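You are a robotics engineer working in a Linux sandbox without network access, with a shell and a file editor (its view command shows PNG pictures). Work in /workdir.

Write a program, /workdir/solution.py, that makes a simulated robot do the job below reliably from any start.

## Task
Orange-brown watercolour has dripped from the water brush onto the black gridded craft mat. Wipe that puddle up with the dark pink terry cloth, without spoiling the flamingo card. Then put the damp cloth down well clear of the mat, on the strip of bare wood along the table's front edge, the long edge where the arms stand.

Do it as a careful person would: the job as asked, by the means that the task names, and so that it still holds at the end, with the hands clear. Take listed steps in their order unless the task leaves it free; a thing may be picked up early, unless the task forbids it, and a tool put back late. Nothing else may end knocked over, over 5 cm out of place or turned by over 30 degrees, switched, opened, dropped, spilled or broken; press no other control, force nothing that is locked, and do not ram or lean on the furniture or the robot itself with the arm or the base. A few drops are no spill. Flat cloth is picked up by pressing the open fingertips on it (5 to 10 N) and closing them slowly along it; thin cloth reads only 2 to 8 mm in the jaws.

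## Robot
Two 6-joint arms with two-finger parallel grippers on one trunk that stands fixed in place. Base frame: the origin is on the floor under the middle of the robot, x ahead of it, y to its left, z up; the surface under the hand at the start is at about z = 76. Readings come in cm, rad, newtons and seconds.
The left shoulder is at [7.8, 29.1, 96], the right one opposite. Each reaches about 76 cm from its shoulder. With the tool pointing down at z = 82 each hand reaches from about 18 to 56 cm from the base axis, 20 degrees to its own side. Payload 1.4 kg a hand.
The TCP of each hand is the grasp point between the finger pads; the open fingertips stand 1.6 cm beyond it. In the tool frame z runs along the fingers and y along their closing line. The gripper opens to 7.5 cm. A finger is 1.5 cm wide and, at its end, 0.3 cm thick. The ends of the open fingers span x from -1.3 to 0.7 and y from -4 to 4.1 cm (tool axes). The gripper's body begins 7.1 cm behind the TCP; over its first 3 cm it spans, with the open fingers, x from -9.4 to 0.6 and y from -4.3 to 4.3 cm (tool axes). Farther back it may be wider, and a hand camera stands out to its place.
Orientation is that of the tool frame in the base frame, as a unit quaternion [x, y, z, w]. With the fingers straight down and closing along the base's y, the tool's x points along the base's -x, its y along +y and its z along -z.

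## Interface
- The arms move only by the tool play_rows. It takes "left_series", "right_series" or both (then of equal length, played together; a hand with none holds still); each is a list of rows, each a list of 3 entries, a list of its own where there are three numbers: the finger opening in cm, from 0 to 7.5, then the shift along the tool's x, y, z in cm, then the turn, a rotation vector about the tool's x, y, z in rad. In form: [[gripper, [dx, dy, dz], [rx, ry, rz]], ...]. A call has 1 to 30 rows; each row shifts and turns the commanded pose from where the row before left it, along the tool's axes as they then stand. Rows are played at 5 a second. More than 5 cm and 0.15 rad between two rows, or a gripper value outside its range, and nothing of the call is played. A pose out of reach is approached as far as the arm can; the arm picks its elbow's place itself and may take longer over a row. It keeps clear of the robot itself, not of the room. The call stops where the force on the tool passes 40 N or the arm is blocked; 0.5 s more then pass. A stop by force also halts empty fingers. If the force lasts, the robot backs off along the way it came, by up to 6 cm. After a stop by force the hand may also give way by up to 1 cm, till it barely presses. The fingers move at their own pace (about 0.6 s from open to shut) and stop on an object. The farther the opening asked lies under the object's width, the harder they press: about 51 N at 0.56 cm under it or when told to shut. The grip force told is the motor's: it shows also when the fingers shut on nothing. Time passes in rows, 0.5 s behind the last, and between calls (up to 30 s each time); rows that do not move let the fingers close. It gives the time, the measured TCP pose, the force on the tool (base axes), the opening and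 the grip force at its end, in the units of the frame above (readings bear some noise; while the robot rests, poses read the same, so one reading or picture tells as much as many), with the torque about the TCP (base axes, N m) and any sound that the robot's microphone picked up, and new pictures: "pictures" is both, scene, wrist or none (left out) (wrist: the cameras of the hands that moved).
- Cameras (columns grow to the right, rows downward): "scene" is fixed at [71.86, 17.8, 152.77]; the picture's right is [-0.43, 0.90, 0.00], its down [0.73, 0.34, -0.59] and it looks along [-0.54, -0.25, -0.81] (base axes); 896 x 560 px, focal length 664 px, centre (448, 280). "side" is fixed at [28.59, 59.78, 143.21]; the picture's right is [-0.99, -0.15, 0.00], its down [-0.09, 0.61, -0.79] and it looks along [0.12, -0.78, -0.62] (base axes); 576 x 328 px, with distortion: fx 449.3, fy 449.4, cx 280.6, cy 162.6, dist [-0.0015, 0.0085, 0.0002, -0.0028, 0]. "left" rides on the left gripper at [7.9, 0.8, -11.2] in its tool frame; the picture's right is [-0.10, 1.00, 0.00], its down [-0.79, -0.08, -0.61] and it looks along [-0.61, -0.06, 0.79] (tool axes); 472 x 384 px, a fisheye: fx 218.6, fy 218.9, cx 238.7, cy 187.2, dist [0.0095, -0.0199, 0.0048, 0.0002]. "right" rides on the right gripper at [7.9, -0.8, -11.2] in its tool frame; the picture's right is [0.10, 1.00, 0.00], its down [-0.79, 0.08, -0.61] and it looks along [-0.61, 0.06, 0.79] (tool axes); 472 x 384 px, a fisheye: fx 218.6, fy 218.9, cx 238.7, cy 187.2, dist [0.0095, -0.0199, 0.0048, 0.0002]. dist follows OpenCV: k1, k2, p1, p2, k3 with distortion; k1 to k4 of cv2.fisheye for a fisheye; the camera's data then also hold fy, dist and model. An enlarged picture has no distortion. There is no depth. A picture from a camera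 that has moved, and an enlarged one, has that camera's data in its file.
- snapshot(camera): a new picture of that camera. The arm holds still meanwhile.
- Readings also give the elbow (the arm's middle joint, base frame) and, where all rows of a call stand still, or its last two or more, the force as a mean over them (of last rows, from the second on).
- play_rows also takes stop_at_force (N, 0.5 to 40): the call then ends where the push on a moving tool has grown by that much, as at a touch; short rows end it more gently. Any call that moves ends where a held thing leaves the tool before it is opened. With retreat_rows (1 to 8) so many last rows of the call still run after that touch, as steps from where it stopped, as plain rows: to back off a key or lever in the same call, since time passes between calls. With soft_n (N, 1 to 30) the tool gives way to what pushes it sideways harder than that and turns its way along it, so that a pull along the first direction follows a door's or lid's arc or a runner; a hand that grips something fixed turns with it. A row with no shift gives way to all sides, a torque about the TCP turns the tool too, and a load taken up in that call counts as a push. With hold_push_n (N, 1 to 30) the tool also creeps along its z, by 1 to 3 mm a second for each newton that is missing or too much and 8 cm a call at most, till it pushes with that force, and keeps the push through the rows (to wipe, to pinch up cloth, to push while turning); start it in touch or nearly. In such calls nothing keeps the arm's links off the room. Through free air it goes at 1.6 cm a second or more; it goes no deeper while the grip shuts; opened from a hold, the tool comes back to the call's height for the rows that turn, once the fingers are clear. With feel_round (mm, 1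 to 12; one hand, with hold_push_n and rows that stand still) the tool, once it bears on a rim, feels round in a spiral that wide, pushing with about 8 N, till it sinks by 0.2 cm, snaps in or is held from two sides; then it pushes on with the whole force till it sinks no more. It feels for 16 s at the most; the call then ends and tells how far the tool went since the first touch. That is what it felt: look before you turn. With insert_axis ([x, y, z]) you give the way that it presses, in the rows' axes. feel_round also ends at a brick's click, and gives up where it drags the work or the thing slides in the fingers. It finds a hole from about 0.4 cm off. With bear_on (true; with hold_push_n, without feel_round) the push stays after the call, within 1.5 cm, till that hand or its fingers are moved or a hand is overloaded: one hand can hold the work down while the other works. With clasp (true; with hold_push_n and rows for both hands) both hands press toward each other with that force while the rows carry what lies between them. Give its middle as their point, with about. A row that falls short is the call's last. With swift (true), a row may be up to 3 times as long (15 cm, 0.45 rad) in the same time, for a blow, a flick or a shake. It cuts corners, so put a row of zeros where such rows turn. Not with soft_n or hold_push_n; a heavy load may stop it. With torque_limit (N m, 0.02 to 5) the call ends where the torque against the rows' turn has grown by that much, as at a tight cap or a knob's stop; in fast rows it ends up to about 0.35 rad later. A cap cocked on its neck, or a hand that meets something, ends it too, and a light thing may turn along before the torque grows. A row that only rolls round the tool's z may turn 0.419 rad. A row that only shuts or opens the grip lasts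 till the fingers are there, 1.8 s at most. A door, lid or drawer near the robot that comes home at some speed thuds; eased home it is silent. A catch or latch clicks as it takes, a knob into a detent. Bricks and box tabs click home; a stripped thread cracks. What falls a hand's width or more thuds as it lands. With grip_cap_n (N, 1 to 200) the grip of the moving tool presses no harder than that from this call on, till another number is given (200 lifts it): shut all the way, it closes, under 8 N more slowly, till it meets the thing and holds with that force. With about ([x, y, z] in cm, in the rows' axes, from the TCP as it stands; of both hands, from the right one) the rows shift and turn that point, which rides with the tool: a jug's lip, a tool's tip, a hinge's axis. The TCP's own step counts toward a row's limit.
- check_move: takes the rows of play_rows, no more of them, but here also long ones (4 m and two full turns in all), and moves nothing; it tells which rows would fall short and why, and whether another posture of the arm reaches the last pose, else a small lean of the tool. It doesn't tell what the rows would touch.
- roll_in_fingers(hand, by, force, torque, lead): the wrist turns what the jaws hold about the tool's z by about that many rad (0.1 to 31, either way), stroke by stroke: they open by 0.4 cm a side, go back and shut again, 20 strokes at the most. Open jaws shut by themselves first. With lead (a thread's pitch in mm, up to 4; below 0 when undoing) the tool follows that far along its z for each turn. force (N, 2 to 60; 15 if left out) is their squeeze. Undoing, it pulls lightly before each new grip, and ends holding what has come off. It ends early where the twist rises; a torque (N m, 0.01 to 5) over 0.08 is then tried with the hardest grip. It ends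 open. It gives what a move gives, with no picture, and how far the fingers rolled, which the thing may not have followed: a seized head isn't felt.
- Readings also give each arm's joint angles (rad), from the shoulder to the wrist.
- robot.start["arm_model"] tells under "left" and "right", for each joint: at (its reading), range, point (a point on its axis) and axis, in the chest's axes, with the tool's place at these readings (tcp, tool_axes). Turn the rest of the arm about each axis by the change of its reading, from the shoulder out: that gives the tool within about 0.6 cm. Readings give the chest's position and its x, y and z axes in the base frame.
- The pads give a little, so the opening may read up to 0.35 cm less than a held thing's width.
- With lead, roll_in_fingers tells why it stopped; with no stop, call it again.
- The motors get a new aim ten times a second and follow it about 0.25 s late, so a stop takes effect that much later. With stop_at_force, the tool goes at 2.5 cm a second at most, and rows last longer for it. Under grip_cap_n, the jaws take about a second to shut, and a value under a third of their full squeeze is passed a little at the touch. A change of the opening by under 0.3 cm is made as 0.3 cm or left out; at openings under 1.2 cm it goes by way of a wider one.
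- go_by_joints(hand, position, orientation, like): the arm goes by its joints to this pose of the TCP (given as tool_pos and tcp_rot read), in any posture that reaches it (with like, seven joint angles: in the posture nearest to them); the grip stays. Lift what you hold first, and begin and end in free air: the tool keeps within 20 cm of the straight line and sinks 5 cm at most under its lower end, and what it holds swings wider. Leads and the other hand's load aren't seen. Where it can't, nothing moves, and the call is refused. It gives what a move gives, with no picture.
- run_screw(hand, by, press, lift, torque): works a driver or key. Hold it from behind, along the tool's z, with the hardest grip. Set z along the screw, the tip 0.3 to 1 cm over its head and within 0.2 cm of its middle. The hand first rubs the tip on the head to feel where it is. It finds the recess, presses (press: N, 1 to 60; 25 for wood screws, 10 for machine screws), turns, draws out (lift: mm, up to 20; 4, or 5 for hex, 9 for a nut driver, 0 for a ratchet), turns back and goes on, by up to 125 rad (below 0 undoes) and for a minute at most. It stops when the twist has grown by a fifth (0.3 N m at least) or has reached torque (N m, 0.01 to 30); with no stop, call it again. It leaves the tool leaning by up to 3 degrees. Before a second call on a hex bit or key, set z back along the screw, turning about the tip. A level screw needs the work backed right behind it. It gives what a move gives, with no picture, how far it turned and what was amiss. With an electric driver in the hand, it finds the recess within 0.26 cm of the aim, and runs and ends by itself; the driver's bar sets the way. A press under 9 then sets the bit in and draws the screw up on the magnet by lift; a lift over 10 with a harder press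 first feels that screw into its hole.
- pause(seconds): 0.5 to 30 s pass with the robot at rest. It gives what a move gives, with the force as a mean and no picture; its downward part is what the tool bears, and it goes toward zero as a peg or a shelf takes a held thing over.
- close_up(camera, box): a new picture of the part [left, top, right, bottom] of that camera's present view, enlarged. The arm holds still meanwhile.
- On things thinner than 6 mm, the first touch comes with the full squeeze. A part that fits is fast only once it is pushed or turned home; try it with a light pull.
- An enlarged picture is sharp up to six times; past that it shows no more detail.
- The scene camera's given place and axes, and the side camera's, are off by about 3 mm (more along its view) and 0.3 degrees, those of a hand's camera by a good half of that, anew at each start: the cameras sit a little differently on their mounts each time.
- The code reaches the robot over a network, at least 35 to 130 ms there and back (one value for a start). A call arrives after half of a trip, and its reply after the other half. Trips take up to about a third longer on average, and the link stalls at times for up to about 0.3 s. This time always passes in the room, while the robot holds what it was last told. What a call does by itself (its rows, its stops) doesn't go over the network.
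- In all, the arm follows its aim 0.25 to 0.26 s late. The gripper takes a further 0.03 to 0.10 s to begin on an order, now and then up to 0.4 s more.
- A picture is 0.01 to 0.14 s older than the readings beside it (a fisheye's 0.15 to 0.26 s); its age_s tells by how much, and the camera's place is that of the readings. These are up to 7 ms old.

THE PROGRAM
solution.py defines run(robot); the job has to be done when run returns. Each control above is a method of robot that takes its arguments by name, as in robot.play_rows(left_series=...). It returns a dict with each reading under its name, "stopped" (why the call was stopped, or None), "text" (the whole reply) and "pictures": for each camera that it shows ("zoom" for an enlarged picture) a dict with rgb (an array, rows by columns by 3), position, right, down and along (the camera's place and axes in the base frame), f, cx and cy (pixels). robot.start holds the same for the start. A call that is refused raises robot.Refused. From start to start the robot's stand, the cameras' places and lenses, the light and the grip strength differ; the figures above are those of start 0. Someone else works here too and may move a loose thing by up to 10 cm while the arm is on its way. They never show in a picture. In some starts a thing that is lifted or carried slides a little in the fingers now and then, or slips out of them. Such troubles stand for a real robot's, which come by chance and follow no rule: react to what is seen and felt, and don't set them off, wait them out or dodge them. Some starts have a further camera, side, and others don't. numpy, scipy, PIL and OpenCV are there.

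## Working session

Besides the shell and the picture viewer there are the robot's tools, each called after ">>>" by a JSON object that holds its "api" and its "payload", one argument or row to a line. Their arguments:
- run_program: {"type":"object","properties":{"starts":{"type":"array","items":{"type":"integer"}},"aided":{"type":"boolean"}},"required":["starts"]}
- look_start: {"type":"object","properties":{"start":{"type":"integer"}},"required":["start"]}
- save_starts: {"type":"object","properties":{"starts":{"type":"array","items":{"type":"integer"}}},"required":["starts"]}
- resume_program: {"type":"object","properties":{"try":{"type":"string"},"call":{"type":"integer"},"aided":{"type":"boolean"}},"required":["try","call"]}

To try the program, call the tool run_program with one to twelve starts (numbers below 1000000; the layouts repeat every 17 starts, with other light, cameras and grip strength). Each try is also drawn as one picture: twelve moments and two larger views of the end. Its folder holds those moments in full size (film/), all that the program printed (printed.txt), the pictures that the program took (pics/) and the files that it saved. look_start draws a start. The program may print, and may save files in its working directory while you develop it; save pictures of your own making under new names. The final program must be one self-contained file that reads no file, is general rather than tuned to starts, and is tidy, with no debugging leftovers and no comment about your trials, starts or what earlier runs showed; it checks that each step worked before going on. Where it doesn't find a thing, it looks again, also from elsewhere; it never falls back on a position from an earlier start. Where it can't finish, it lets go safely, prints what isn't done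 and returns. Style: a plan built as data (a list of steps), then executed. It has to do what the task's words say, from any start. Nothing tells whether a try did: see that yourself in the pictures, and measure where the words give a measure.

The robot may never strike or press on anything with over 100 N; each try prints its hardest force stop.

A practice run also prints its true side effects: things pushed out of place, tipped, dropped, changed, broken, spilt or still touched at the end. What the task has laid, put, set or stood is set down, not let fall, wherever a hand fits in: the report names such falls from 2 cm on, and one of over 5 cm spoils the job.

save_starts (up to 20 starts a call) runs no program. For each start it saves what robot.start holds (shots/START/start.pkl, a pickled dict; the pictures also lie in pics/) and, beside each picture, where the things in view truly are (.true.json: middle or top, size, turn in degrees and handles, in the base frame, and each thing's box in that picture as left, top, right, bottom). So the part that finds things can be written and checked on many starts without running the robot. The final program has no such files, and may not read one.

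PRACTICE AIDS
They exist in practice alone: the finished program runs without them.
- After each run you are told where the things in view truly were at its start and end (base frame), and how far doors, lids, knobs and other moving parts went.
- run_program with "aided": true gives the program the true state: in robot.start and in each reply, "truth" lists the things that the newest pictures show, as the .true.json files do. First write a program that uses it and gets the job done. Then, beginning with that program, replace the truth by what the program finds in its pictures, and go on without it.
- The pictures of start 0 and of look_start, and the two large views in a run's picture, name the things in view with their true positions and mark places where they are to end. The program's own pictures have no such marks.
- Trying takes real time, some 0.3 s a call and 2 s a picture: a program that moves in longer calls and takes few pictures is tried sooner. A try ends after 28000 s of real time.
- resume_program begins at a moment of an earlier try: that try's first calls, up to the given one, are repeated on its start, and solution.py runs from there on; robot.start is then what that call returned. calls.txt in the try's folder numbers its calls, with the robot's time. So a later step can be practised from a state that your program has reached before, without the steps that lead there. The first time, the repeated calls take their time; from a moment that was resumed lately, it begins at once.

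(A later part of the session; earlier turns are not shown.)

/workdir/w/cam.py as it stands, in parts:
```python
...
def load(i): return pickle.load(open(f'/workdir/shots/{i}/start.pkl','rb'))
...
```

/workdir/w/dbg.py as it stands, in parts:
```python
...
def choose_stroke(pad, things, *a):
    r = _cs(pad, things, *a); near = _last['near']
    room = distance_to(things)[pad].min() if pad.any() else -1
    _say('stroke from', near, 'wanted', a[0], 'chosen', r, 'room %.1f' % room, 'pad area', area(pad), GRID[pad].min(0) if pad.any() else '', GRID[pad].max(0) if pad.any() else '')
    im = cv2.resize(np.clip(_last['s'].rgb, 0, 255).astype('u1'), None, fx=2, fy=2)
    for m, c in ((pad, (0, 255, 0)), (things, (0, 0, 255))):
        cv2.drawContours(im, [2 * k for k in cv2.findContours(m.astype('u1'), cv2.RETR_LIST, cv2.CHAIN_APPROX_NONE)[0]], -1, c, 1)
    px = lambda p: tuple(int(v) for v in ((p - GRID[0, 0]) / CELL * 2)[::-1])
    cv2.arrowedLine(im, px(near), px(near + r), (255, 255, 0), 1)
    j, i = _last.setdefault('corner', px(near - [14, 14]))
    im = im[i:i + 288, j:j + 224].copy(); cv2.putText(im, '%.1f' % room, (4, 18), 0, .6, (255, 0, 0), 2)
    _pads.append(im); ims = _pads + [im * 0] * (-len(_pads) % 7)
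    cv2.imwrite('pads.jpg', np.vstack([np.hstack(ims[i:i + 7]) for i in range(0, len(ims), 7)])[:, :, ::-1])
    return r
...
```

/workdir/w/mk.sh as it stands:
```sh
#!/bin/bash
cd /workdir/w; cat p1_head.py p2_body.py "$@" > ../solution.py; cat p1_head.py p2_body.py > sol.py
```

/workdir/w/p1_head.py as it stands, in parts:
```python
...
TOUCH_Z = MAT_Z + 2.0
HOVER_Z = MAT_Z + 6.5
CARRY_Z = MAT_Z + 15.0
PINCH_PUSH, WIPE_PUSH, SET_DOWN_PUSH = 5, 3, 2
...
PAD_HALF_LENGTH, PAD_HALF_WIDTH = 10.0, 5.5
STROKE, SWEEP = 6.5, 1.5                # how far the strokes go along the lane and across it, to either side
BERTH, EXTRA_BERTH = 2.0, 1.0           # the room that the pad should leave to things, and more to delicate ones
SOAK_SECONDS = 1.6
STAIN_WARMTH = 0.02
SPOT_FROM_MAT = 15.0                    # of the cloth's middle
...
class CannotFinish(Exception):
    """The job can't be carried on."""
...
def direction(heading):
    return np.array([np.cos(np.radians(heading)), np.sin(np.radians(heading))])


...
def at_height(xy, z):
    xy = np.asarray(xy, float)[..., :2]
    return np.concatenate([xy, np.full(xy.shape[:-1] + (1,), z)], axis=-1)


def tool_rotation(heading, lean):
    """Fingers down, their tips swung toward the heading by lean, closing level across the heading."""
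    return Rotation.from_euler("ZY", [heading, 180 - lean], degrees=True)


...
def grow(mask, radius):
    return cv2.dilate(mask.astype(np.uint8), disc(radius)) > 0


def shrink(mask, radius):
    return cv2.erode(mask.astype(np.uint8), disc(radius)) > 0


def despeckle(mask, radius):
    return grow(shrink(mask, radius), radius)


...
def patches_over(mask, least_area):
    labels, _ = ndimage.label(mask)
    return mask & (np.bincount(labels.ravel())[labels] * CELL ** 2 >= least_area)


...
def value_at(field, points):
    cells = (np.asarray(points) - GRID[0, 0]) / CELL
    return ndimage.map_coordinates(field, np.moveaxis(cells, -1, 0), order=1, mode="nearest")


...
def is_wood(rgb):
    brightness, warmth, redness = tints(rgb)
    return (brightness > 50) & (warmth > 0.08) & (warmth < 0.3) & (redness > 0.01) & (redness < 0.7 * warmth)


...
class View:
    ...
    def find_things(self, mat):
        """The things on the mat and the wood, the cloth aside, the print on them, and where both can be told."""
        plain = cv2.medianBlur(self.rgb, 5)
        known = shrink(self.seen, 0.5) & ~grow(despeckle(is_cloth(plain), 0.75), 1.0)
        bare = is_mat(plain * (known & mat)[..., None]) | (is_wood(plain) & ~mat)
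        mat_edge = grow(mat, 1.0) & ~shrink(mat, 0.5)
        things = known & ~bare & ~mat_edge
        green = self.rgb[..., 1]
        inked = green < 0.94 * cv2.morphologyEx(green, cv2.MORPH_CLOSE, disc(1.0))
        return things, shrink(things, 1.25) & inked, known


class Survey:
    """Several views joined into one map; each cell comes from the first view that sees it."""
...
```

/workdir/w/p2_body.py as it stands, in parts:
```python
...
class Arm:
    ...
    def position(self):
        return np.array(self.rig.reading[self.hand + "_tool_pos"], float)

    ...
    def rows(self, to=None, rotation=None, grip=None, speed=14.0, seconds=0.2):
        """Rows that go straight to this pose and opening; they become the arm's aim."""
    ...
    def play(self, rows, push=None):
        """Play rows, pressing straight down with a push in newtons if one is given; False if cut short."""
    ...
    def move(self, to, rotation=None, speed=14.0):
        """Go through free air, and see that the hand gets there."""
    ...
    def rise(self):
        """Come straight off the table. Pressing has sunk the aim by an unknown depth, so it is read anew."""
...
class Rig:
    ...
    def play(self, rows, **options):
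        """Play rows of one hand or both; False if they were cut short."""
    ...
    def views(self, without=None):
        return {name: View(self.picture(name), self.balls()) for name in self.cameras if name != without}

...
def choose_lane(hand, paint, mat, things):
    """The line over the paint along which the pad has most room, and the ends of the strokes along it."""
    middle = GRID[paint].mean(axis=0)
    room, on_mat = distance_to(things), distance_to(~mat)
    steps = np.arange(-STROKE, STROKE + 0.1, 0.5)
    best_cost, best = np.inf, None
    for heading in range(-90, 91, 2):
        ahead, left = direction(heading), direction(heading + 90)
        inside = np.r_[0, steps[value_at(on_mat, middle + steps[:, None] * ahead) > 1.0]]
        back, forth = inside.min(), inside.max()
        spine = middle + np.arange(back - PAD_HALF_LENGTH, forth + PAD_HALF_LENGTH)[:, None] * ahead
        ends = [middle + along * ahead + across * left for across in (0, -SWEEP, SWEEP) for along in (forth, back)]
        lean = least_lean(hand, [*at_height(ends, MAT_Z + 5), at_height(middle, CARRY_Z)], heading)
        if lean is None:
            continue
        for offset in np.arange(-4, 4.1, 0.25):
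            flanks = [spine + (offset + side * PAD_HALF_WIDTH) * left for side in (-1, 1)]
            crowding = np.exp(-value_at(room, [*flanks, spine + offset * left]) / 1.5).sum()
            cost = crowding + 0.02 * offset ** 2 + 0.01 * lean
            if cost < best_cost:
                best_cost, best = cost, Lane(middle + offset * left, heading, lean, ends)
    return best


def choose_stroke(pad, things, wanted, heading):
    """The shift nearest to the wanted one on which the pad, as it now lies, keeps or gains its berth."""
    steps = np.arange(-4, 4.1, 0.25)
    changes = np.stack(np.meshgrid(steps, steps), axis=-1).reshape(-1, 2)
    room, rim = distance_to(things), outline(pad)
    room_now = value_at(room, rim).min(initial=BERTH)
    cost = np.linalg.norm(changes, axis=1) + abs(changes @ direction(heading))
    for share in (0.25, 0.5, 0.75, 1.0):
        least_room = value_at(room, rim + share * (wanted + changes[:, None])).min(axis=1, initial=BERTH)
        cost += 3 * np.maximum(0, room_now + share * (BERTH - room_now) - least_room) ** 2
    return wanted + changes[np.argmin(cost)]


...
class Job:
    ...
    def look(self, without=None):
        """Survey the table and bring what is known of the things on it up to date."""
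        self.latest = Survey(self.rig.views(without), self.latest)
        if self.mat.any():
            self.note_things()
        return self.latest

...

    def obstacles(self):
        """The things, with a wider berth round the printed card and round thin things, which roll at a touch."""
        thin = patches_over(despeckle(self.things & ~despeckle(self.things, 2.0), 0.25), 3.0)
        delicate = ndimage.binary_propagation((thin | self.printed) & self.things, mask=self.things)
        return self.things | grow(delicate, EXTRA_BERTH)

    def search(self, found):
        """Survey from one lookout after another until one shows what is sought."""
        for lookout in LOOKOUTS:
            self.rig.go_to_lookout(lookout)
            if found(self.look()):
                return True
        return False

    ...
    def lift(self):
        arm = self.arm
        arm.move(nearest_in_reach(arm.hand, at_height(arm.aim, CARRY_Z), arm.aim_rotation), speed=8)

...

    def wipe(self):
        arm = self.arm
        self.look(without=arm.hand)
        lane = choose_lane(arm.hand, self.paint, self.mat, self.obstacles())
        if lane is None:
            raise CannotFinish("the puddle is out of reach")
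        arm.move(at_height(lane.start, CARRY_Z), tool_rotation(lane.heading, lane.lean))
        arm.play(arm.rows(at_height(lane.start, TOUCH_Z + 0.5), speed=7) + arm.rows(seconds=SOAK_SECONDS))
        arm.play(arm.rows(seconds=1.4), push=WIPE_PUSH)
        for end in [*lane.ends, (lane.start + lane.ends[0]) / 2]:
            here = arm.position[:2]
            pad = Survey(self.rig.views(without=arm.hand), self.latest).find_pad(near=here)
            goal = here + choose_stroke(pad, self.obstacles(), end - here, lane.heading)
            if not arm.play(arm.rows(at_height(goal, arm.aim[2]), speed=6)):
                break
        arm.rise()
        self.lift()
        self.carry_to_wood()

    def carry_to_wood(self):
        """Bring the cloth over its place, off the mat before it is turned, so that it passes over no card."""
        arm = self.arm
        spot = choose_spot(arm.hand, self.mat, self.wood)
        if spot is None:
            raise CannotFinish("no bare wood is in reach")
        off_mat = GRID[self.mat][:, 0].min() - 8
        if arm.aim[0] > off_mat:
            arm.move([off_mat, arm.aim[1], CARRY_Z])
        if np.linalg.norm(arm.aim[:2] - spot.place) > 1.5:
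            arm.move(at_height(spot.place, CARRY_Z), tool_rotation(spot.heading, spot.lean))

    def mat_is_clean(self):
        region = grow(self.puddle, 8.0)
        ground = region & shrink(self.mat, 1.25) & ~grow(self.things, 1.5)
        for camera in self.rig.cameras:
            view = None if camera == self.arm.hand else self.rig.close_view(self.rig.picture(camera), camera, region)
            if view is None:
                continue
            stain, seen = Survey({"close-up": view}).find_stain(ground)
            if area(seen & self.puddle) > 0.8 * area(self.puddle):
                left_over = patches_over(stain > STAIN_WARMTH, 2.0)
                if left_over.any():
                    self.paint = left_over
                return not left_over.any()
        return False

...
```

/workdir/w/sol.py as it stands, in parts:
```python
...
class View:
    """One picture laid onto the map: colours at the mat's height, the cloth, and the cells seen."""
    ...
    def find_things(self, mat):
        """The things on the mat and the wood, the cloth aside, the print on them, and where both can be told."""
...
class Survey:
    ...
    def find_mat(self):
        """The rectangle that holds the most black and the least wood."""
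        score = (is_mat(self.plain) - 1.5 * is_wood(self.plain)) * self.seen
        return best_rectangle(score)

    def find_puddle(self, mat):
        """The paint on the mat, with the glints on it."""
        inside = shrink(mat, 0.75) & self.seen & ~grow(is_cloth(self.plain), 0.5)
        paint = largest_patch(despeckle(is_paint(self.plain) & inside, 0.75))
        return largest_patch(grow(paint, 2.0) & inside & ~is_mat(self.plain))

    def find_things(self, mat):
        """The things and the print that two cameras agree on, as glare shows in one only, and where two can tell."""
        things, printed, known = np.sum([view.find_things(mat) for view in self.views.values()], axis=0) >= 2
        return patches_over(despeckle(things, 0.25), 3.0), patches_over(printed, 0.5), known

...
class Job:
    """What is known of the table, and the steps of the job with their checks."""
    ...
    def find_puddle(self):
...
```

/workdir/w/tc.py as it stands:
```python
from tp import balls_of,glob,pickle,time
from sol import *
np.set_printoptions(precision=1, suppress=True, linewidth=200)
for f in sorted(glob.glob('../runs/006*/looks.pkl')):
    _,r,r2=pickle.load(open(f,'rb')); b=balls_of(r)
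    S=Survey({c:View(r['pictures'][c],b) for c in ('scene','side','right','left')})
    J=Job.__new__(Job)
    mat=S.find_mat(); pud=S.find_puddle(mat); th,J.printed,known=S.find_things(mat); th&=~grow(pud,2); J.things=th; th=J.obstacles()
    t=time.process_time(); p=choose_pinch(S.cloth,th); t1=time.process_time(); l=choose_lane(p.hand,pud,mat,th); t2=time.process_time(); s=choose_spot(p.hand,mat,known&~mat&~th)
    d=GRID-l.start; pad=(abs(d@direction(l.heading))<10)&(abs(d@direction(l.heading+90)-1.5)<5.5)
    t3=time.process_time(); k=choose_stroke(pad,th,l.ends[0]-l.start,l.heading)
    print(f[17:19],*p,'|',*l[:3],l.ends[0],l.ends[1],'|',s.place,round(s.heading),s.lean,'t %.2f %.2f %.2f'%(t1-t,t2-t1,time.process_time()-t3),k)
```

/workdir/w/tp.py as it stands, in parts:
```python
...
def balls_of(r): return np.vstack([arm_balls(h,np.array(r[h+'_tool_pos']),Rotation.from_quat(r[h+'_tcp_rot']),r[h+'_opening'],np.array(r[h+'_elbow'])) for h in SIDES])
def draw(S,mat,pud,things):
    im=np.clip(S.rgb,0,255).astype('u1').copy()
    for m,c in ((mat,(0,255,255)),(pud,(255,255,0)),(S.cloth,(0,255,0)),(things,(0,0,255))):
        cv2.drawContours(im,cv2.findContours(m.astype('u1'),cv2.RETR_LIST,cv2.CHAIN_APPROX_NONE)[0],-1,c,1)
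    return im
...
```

View /workdir/w/t.jpg

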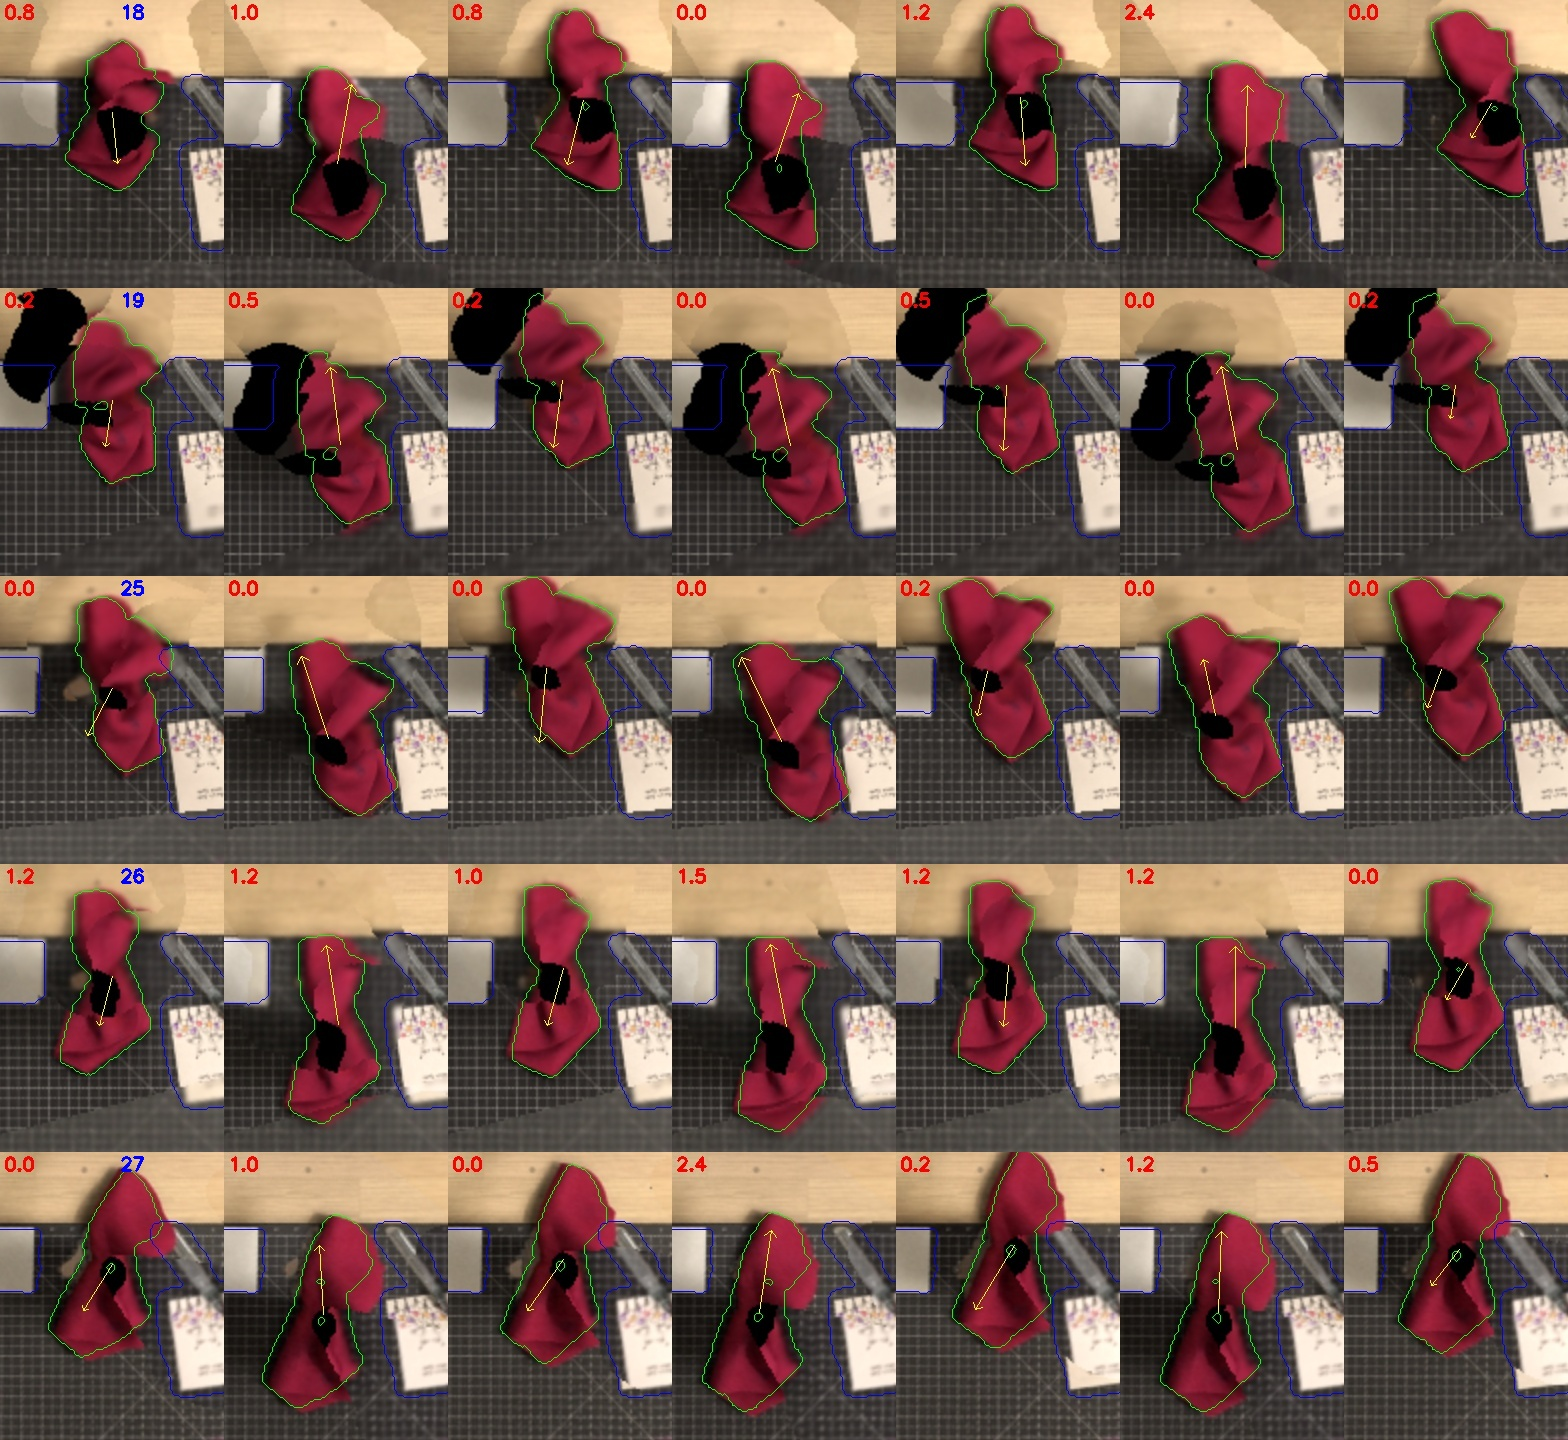

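```bash
cd /workdir/w; python3 - <<'E'
s=open('p1_head.py').read()
def rep(a,b):
    global s
    assert s.count(a)==1,a
    s=s.replace(a,b)
rep("STROKE, SWEEP = 6.5, 1.5 ","STROKE, SWEEP = 6.5, 2.5 ")
rep('''SOAK_SECONDS''','''LANDING_BERTH = 3.0                     # the extra room while the pad's outline is still unknown
SOAK_SECONDS''')
rep("STAIN_WARMTH = 0.02","STAIN_WARMTH, STAIN_AREA = 0.02, 0.75   # the faintest and smallest trace that is wiped again")
open('p1_head.py','w').write(s)
s=open('p2_body.py').read()
rep("patches_over(stain > STAIN_WARMTH, 2.0)","patches_over(stain > STAIN_WARMTH, STAIN_AREA)")
rep("    steps = np.arange(-4, 4.1, 0.25)\n    changes","    steps = np.arange(-6, 6.1, 0.25)\n    changes")
a=s.index('    def obstacles'); b=s.index('    def search')
s=s[:a]+'''    def delicate_things(self, berth):
        """The printed card, and thin things, which roll at a touch, with a berth round them."""
        thin = patches_over(despeckle(self.things & ~despeckle(self.things, 2.0), 0.25), 3.0)
        return grow(ndimage.binary_propagation((thin | self.printed) & self.things, mask=self.things), berth)

    def find_pad(self):
        return Survey(self.rig.views(without=self.arm.hand), self.latest).find_pad(near=self.arm.position[:2])

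'''+s[b:]
a=s.index('    def wipe(self):'); b=s.index('    def carry_to_wood')
s=s[:a]+'''    def wipe(self):
        self.look(without=self.arm.hand)
        lane = choose_lane(self.arm.hand, self.paint, self.mat, self.things | self.delicate_things(LANDING_BERTH))
        if lane is None:
            raise CannotFinish("the puddle is out of reach")
        self.lower_onto(lane)
        for end in [*lane.ends, (lane.start + lane.ends[0]) / 2]:
            if not self.stroke(end, lane.heading):
                break
        self.arm.rise()
        self.lift()
        self.carry_to_wood()

    def lower_onto(self, lane):
        """Cover the paint from above and let it soak in, so that no stroke pushes it along."""
        arm = self.arm
        arm.move(at_height(lane.start, CARRY_Z), tool_rotation(lane.heading, lane.lean))
        arm.move(at_height(lane.start, HOVER_Z + 1), speed=7)
        aside = choose_stroke(self.find_pad(), self.delicate_things(EXTRA_BERTH), np.zeros(2), lane.heading)
        arm.play(arm.rows(at_height(lane.start + aside, HOVER_Z + 1), speed=7)
                 + arm.rows(at_height(lane.start + aside, TOUCH_Z + 0.5), speed=7) + arm.rows(seconds=SOAK_SECONDS))
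        arm.play(arm.rows(seconds=1.4), push=WIPE_PUSH)

    def stroke(self, end, heading):
        """Slide the pad toward this end, allowing for the way that the pressed wrist gives to one side."""
        arm, here, left = self.arm, self.arm.position[:2], direction(heading + 90)
        shift = choose_stroke(self.find_pad(), self.things | self.delicate_things(EXTRA_BERTH), end - here, heading)
        drift = ((here - arm.aim[:2]) @ left) * left
        return arm.play(arm.rows(at_height(here + shift - drift, arm.aim[2]), speed=6))

'''+s[b:]
open('p2_body.py','w').write(s)
s=open('dbg.py').read()
s=s.replace("% 7","% 8").replace("i + 7]","i + 8]").replace("len(ims), 7)","len(ims), 8)").replace("j:j + 224","j:j + 200").replace("[14, 14]","[14, 10]")
open('dbg.py','w').write(s)
E
./mk.sh dbg.py
sed -i 's/th=J.obstacles()/th=th|J.delicate_things(LANDING_BERTH)/' tc.py; python3 tc.py
```

```text
17 right [54.  -1.5] 85 32 | [41.4 -1.6] -4 22 [48.1  1.9] [38.6  2.6] | [23.5  8. ] 89 16 t 0.21 0.12 0.05 [ 4.3 -0.7]
18 right [54.5 -6.5] 85 24 | [41.5 -6.5] -4 16 [48.3 -3. ] [38.3 -2.3] | [23.5  3. ] 90 16 t 0.20 0.09 0.06 [4.5 0. ]
19 right [59.5 -2. ] 60 36 | [46.3 -2.2] -4 32 [53.   1.3] [43.1  2. ] | [27.5  7. ] 90 16 t 0.23 0.14 0.06 [ 4.  -0.7]
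20 right [53.5 -2.5] 85 28 | [40.9 -0.5] -4 18 [47.5  1. ] [37.5  1.7] | [23.5  7. ] 90 16 t 0.20 0.10 0.05 [ 1.1 -2.5]
21 right [54.5 -6.5] 85 24 | [41.7 -6.7] 0 16 [48.2 -2.7] [38.7 -2.7] | [23.5  3. ] 91 16 t 0.22 0.10 0.05 [3.2 2.2]
22 right [59.5 -2. ] 60 36 | [47.  -1.8] -2 34 [53.6  2. ] [43.6  2.3] | [27.5  8. ] 89 16 t 0.22 0.14 0.05 [4.6 0. ]
23 right [54.5 -1.5] 85 32 | [41.8 -1.6] -4 22 [48.5  1.9] [39.1  2.6] | [23.5  8. ] 91 16 t 0.23 0.11 0.06 [ 4.5 -1. ]
24 right [54. -7.] 85 24 | [41.3 -7.1] -2 16 [47.9 -3.3] [38.4 -3. ] | [23.5  3. ] 90 16 t 0.21 0.10 0.06 [3.1 2.3]
```

```bash
cd /workdir/w; python3 - <<'E'
s=open('p2_body.py').read()
def rep(a,b):
    global s
    assert s.count(a)==1,a
    s=s.replace(a,b)
rep('''            flanks = [spine + (offset + side * PAD_HALF_WIDTH) * left for side in (-1, 1)]
            crowding = np.exp(-value_at(room, [*flanks, spine + offset * left]) / 1.5).sum()
''','''            crowding = np.exp(PAD_HALF_WIDTH - value_at(room, spine + offset * left)).sum()
''')
open('p2_body.py','w').write(s)
E
./mk.sh dbg.py; python3 tc.py
```

```text
17 right [54.  -1.5] 85 32 | [41.6  0.9] -2 22 [48.1  2.2] [38.1  2.5] | [23.5  8. ] 89 16 t 0.22 0.09 0.05 [ 3.8 -1.2]
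18 right [54.5 -6.5] 85 24 | [41.7 -4. ] -4 16 [48.3 -3. ] [38.3 -2.3] | [23.5  3. ] 90 16 t 0.20 0.09 0.06 [ 4.1 -3. ]
19 right [59.5 -2. ] 60 36 | [46.5  0.3] -2 30 [53.1  1.5] [43.1  1.9] | [27.5  7. ] 90 16 t 0.23 0.12 0.05 [ 4.3 -1. ]
20 right [53.5 -2.5] 85 28 | [41.   2.2] 0 18 [47.5  1.5] [37.5  1.5] | [23.5  7. ] 90 16 t 0.19 0.08 0.05 [ 6.5 -0.7]
21 right [54.5 -6.5] 85 24 | [41.7 -3.9] 0 16 [48.2 -2.7] [38.7 -2.7] | [23.5  3. ] 91 16 t 0.21 0.08 0.06 [ 3.8 -1. ]
22 right [59.5 -2. ] 60 36 | [47.1  0.7] -2 34 [53.6  2. ] [43.6  2.3] | [27.5  8. ] 89 16 t 0.20 0.11 0.05 [ 4.3 -1.5]
23 right [54.5 -1.5] 85 32 | [42.1  0.6] 0 22 [48.6  2.3] [39.1  2.3] | [23.5  8. ] 91 16 t 0.21 0.10 0.06 [ 4. -1.]
24 right [54. -7.] 85 24 | [41.4 -4.1] -2 16 [47.9 -3.3] [38.4 -3. ] | [23.5  3. ] 90 16 t 0.21 0.08 0.06 [ 4.3 -3.5]
```

```bash
cd /workdir/w; cat > tv.py <<'E'
from tp import balls_of,glob,pickle,time,draw
from sol import *
rows=[]
for f in sorted(glob.glob('../runs/006*/looks.pkl')):
    for k,cams in ((1,('scene','side','right','left')),(1,('scene','right','left'))):
        r=pickle.load(open(f,'rb'))[k]; b=balls_of(r)
        S=Survey({c:View(r['pictures'][c],b) for c in cams if c in r['pictures']})
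        mat=S.find_mat(); i0,j0=np.argwhere(mat).min(0)-[50,8]
        J=Job.__new__(Job); pud=S.find_puddle(mat)
        th,J.printed,known=S.find_things(mat); J.things=th&~grow(pud,2)
        rows.append(cv2.resize(draw(S,mat,J.delicate_things(3),J.things)[i0:i0+150,j0:j0+190],None,fx=2,fy=2))
cv2.imwrite('t.png',np.vstack([np.hstack(rows[i:i+4]) for i in range(0,16,4)])[:,:,::-1])
E
python3 tv.py
```

```text
(no output)
```

View /workdir/w/t.png

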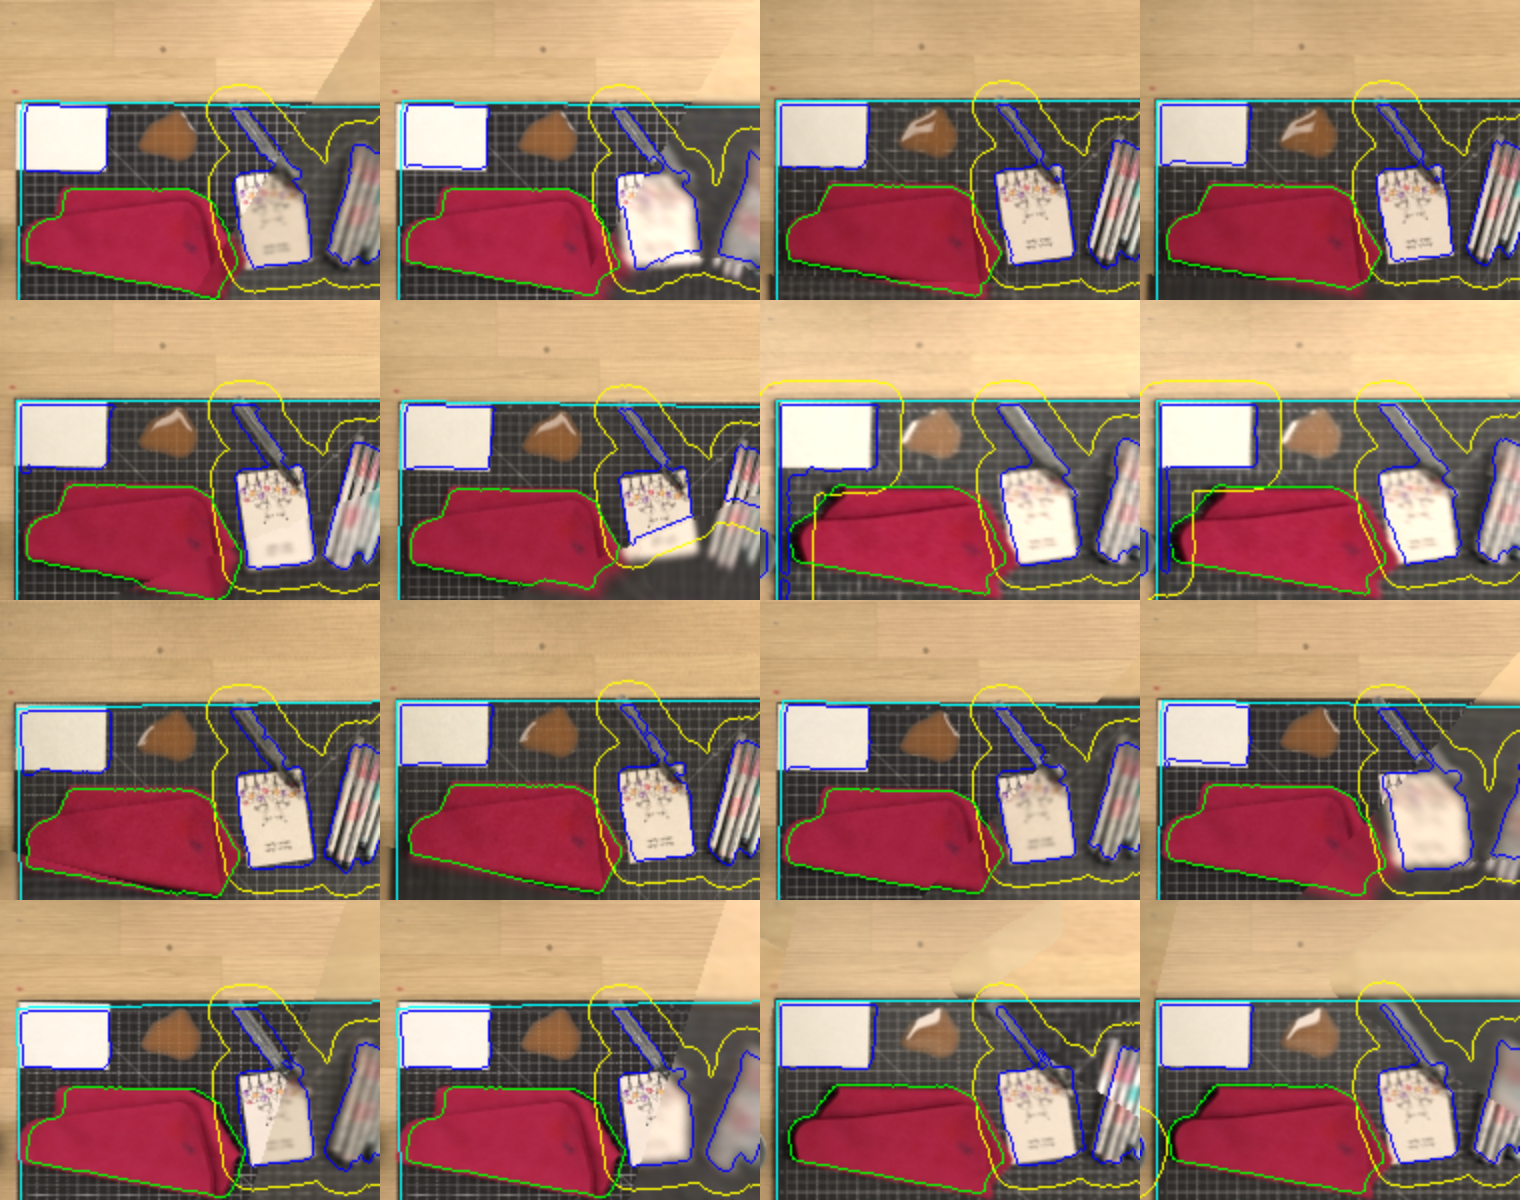

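```bash
cd /workdir/w; python3 - <<'E'
s=open('p2_body.py').read()
def rep(a,b):
    global s
    assert s.count(a)==1,a
    s=s.replace(a,b)
rep("grow(ndimage.binary_propagation((thin | self.printed) & self.things, mask=self.things), berth)","grow(thin | ndimage.binary_propagation(self.printed & self.things, mask=self.things), berth)")
open('p2_body.py','w').write(s)
s=open('p1_head.py').read()
rep("| (is_wood(plain) & ~mat)","| (is_wood(plain) & ~shrink(mat, 2.0))")
open('p1_head.py','w').write(s)
E
./mk.sh dbg.py; python3 tc.py
```

```text
17 right [54.  -1.5] 85 32 | [41.6  0.9] -2 22 [48.1  2.2] [38.1  2.5] | [23.5  8. ] 89 16 t 0.22 0.10 0.06 [ 3.8 -1.2]
18 right [54.5 -6.5] 85 24 | [41.7 -4. ] -4 16 [48.3 -3. ] [38.3 -2.3] | [23.5  3. ] 90 16 t 0.20 0.08 0.05 [ 4.1 -3. ]
19 right [59.5 -2. ] 60 36 | [46.5  0.3] -2 30 [53.1  1.5] [43.1  1.9] | [27.  8.] 90 16 t 0.21 0.12 0.05 [ 6.3 -1.5]
20 right [53.5 -2.5] 85 28 | [41.   0.5] 0 18 [47.5  1.5] [37.5  1.5] | [23.5  7. ] 90 16 t 0.22 0.08 0.06 [ 3.8 -0.8]
21 right [54.5 -6.5] 85 24 | [41.7 -3.9] 0 16 [48.2 -2.7] [38.7 -2.7] | [23.5  3. ] 91 16 t 0.22 0.08 0.05 [ 3.8 -1. ]
22 right [59.5 -2. ] 60 36 | [47.1  0.7] -2 34 [53.6  2. ] [43.6  2.3] | [27.5  8. ] 89 16 t 0.19 0.11 0.05 [ 4.3 -1.5]
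23 right [54.5 -1.5] 85 32 | [42.1  0.6] 0 22 [48.6  2.3] [39.1  2.3] | [23.5  8. ] 91 16 t 0.22 0.09 0.06 [ 4. -1.]
24 right [54. -7.] 85 24 | [41.4 -4.1] -2 16 [47.9 -3.3] [38.4 -3. ] | [23.5  3. ] 90 16 t 0.20 0.08 0.05 [ 4.3 -3.5]
```

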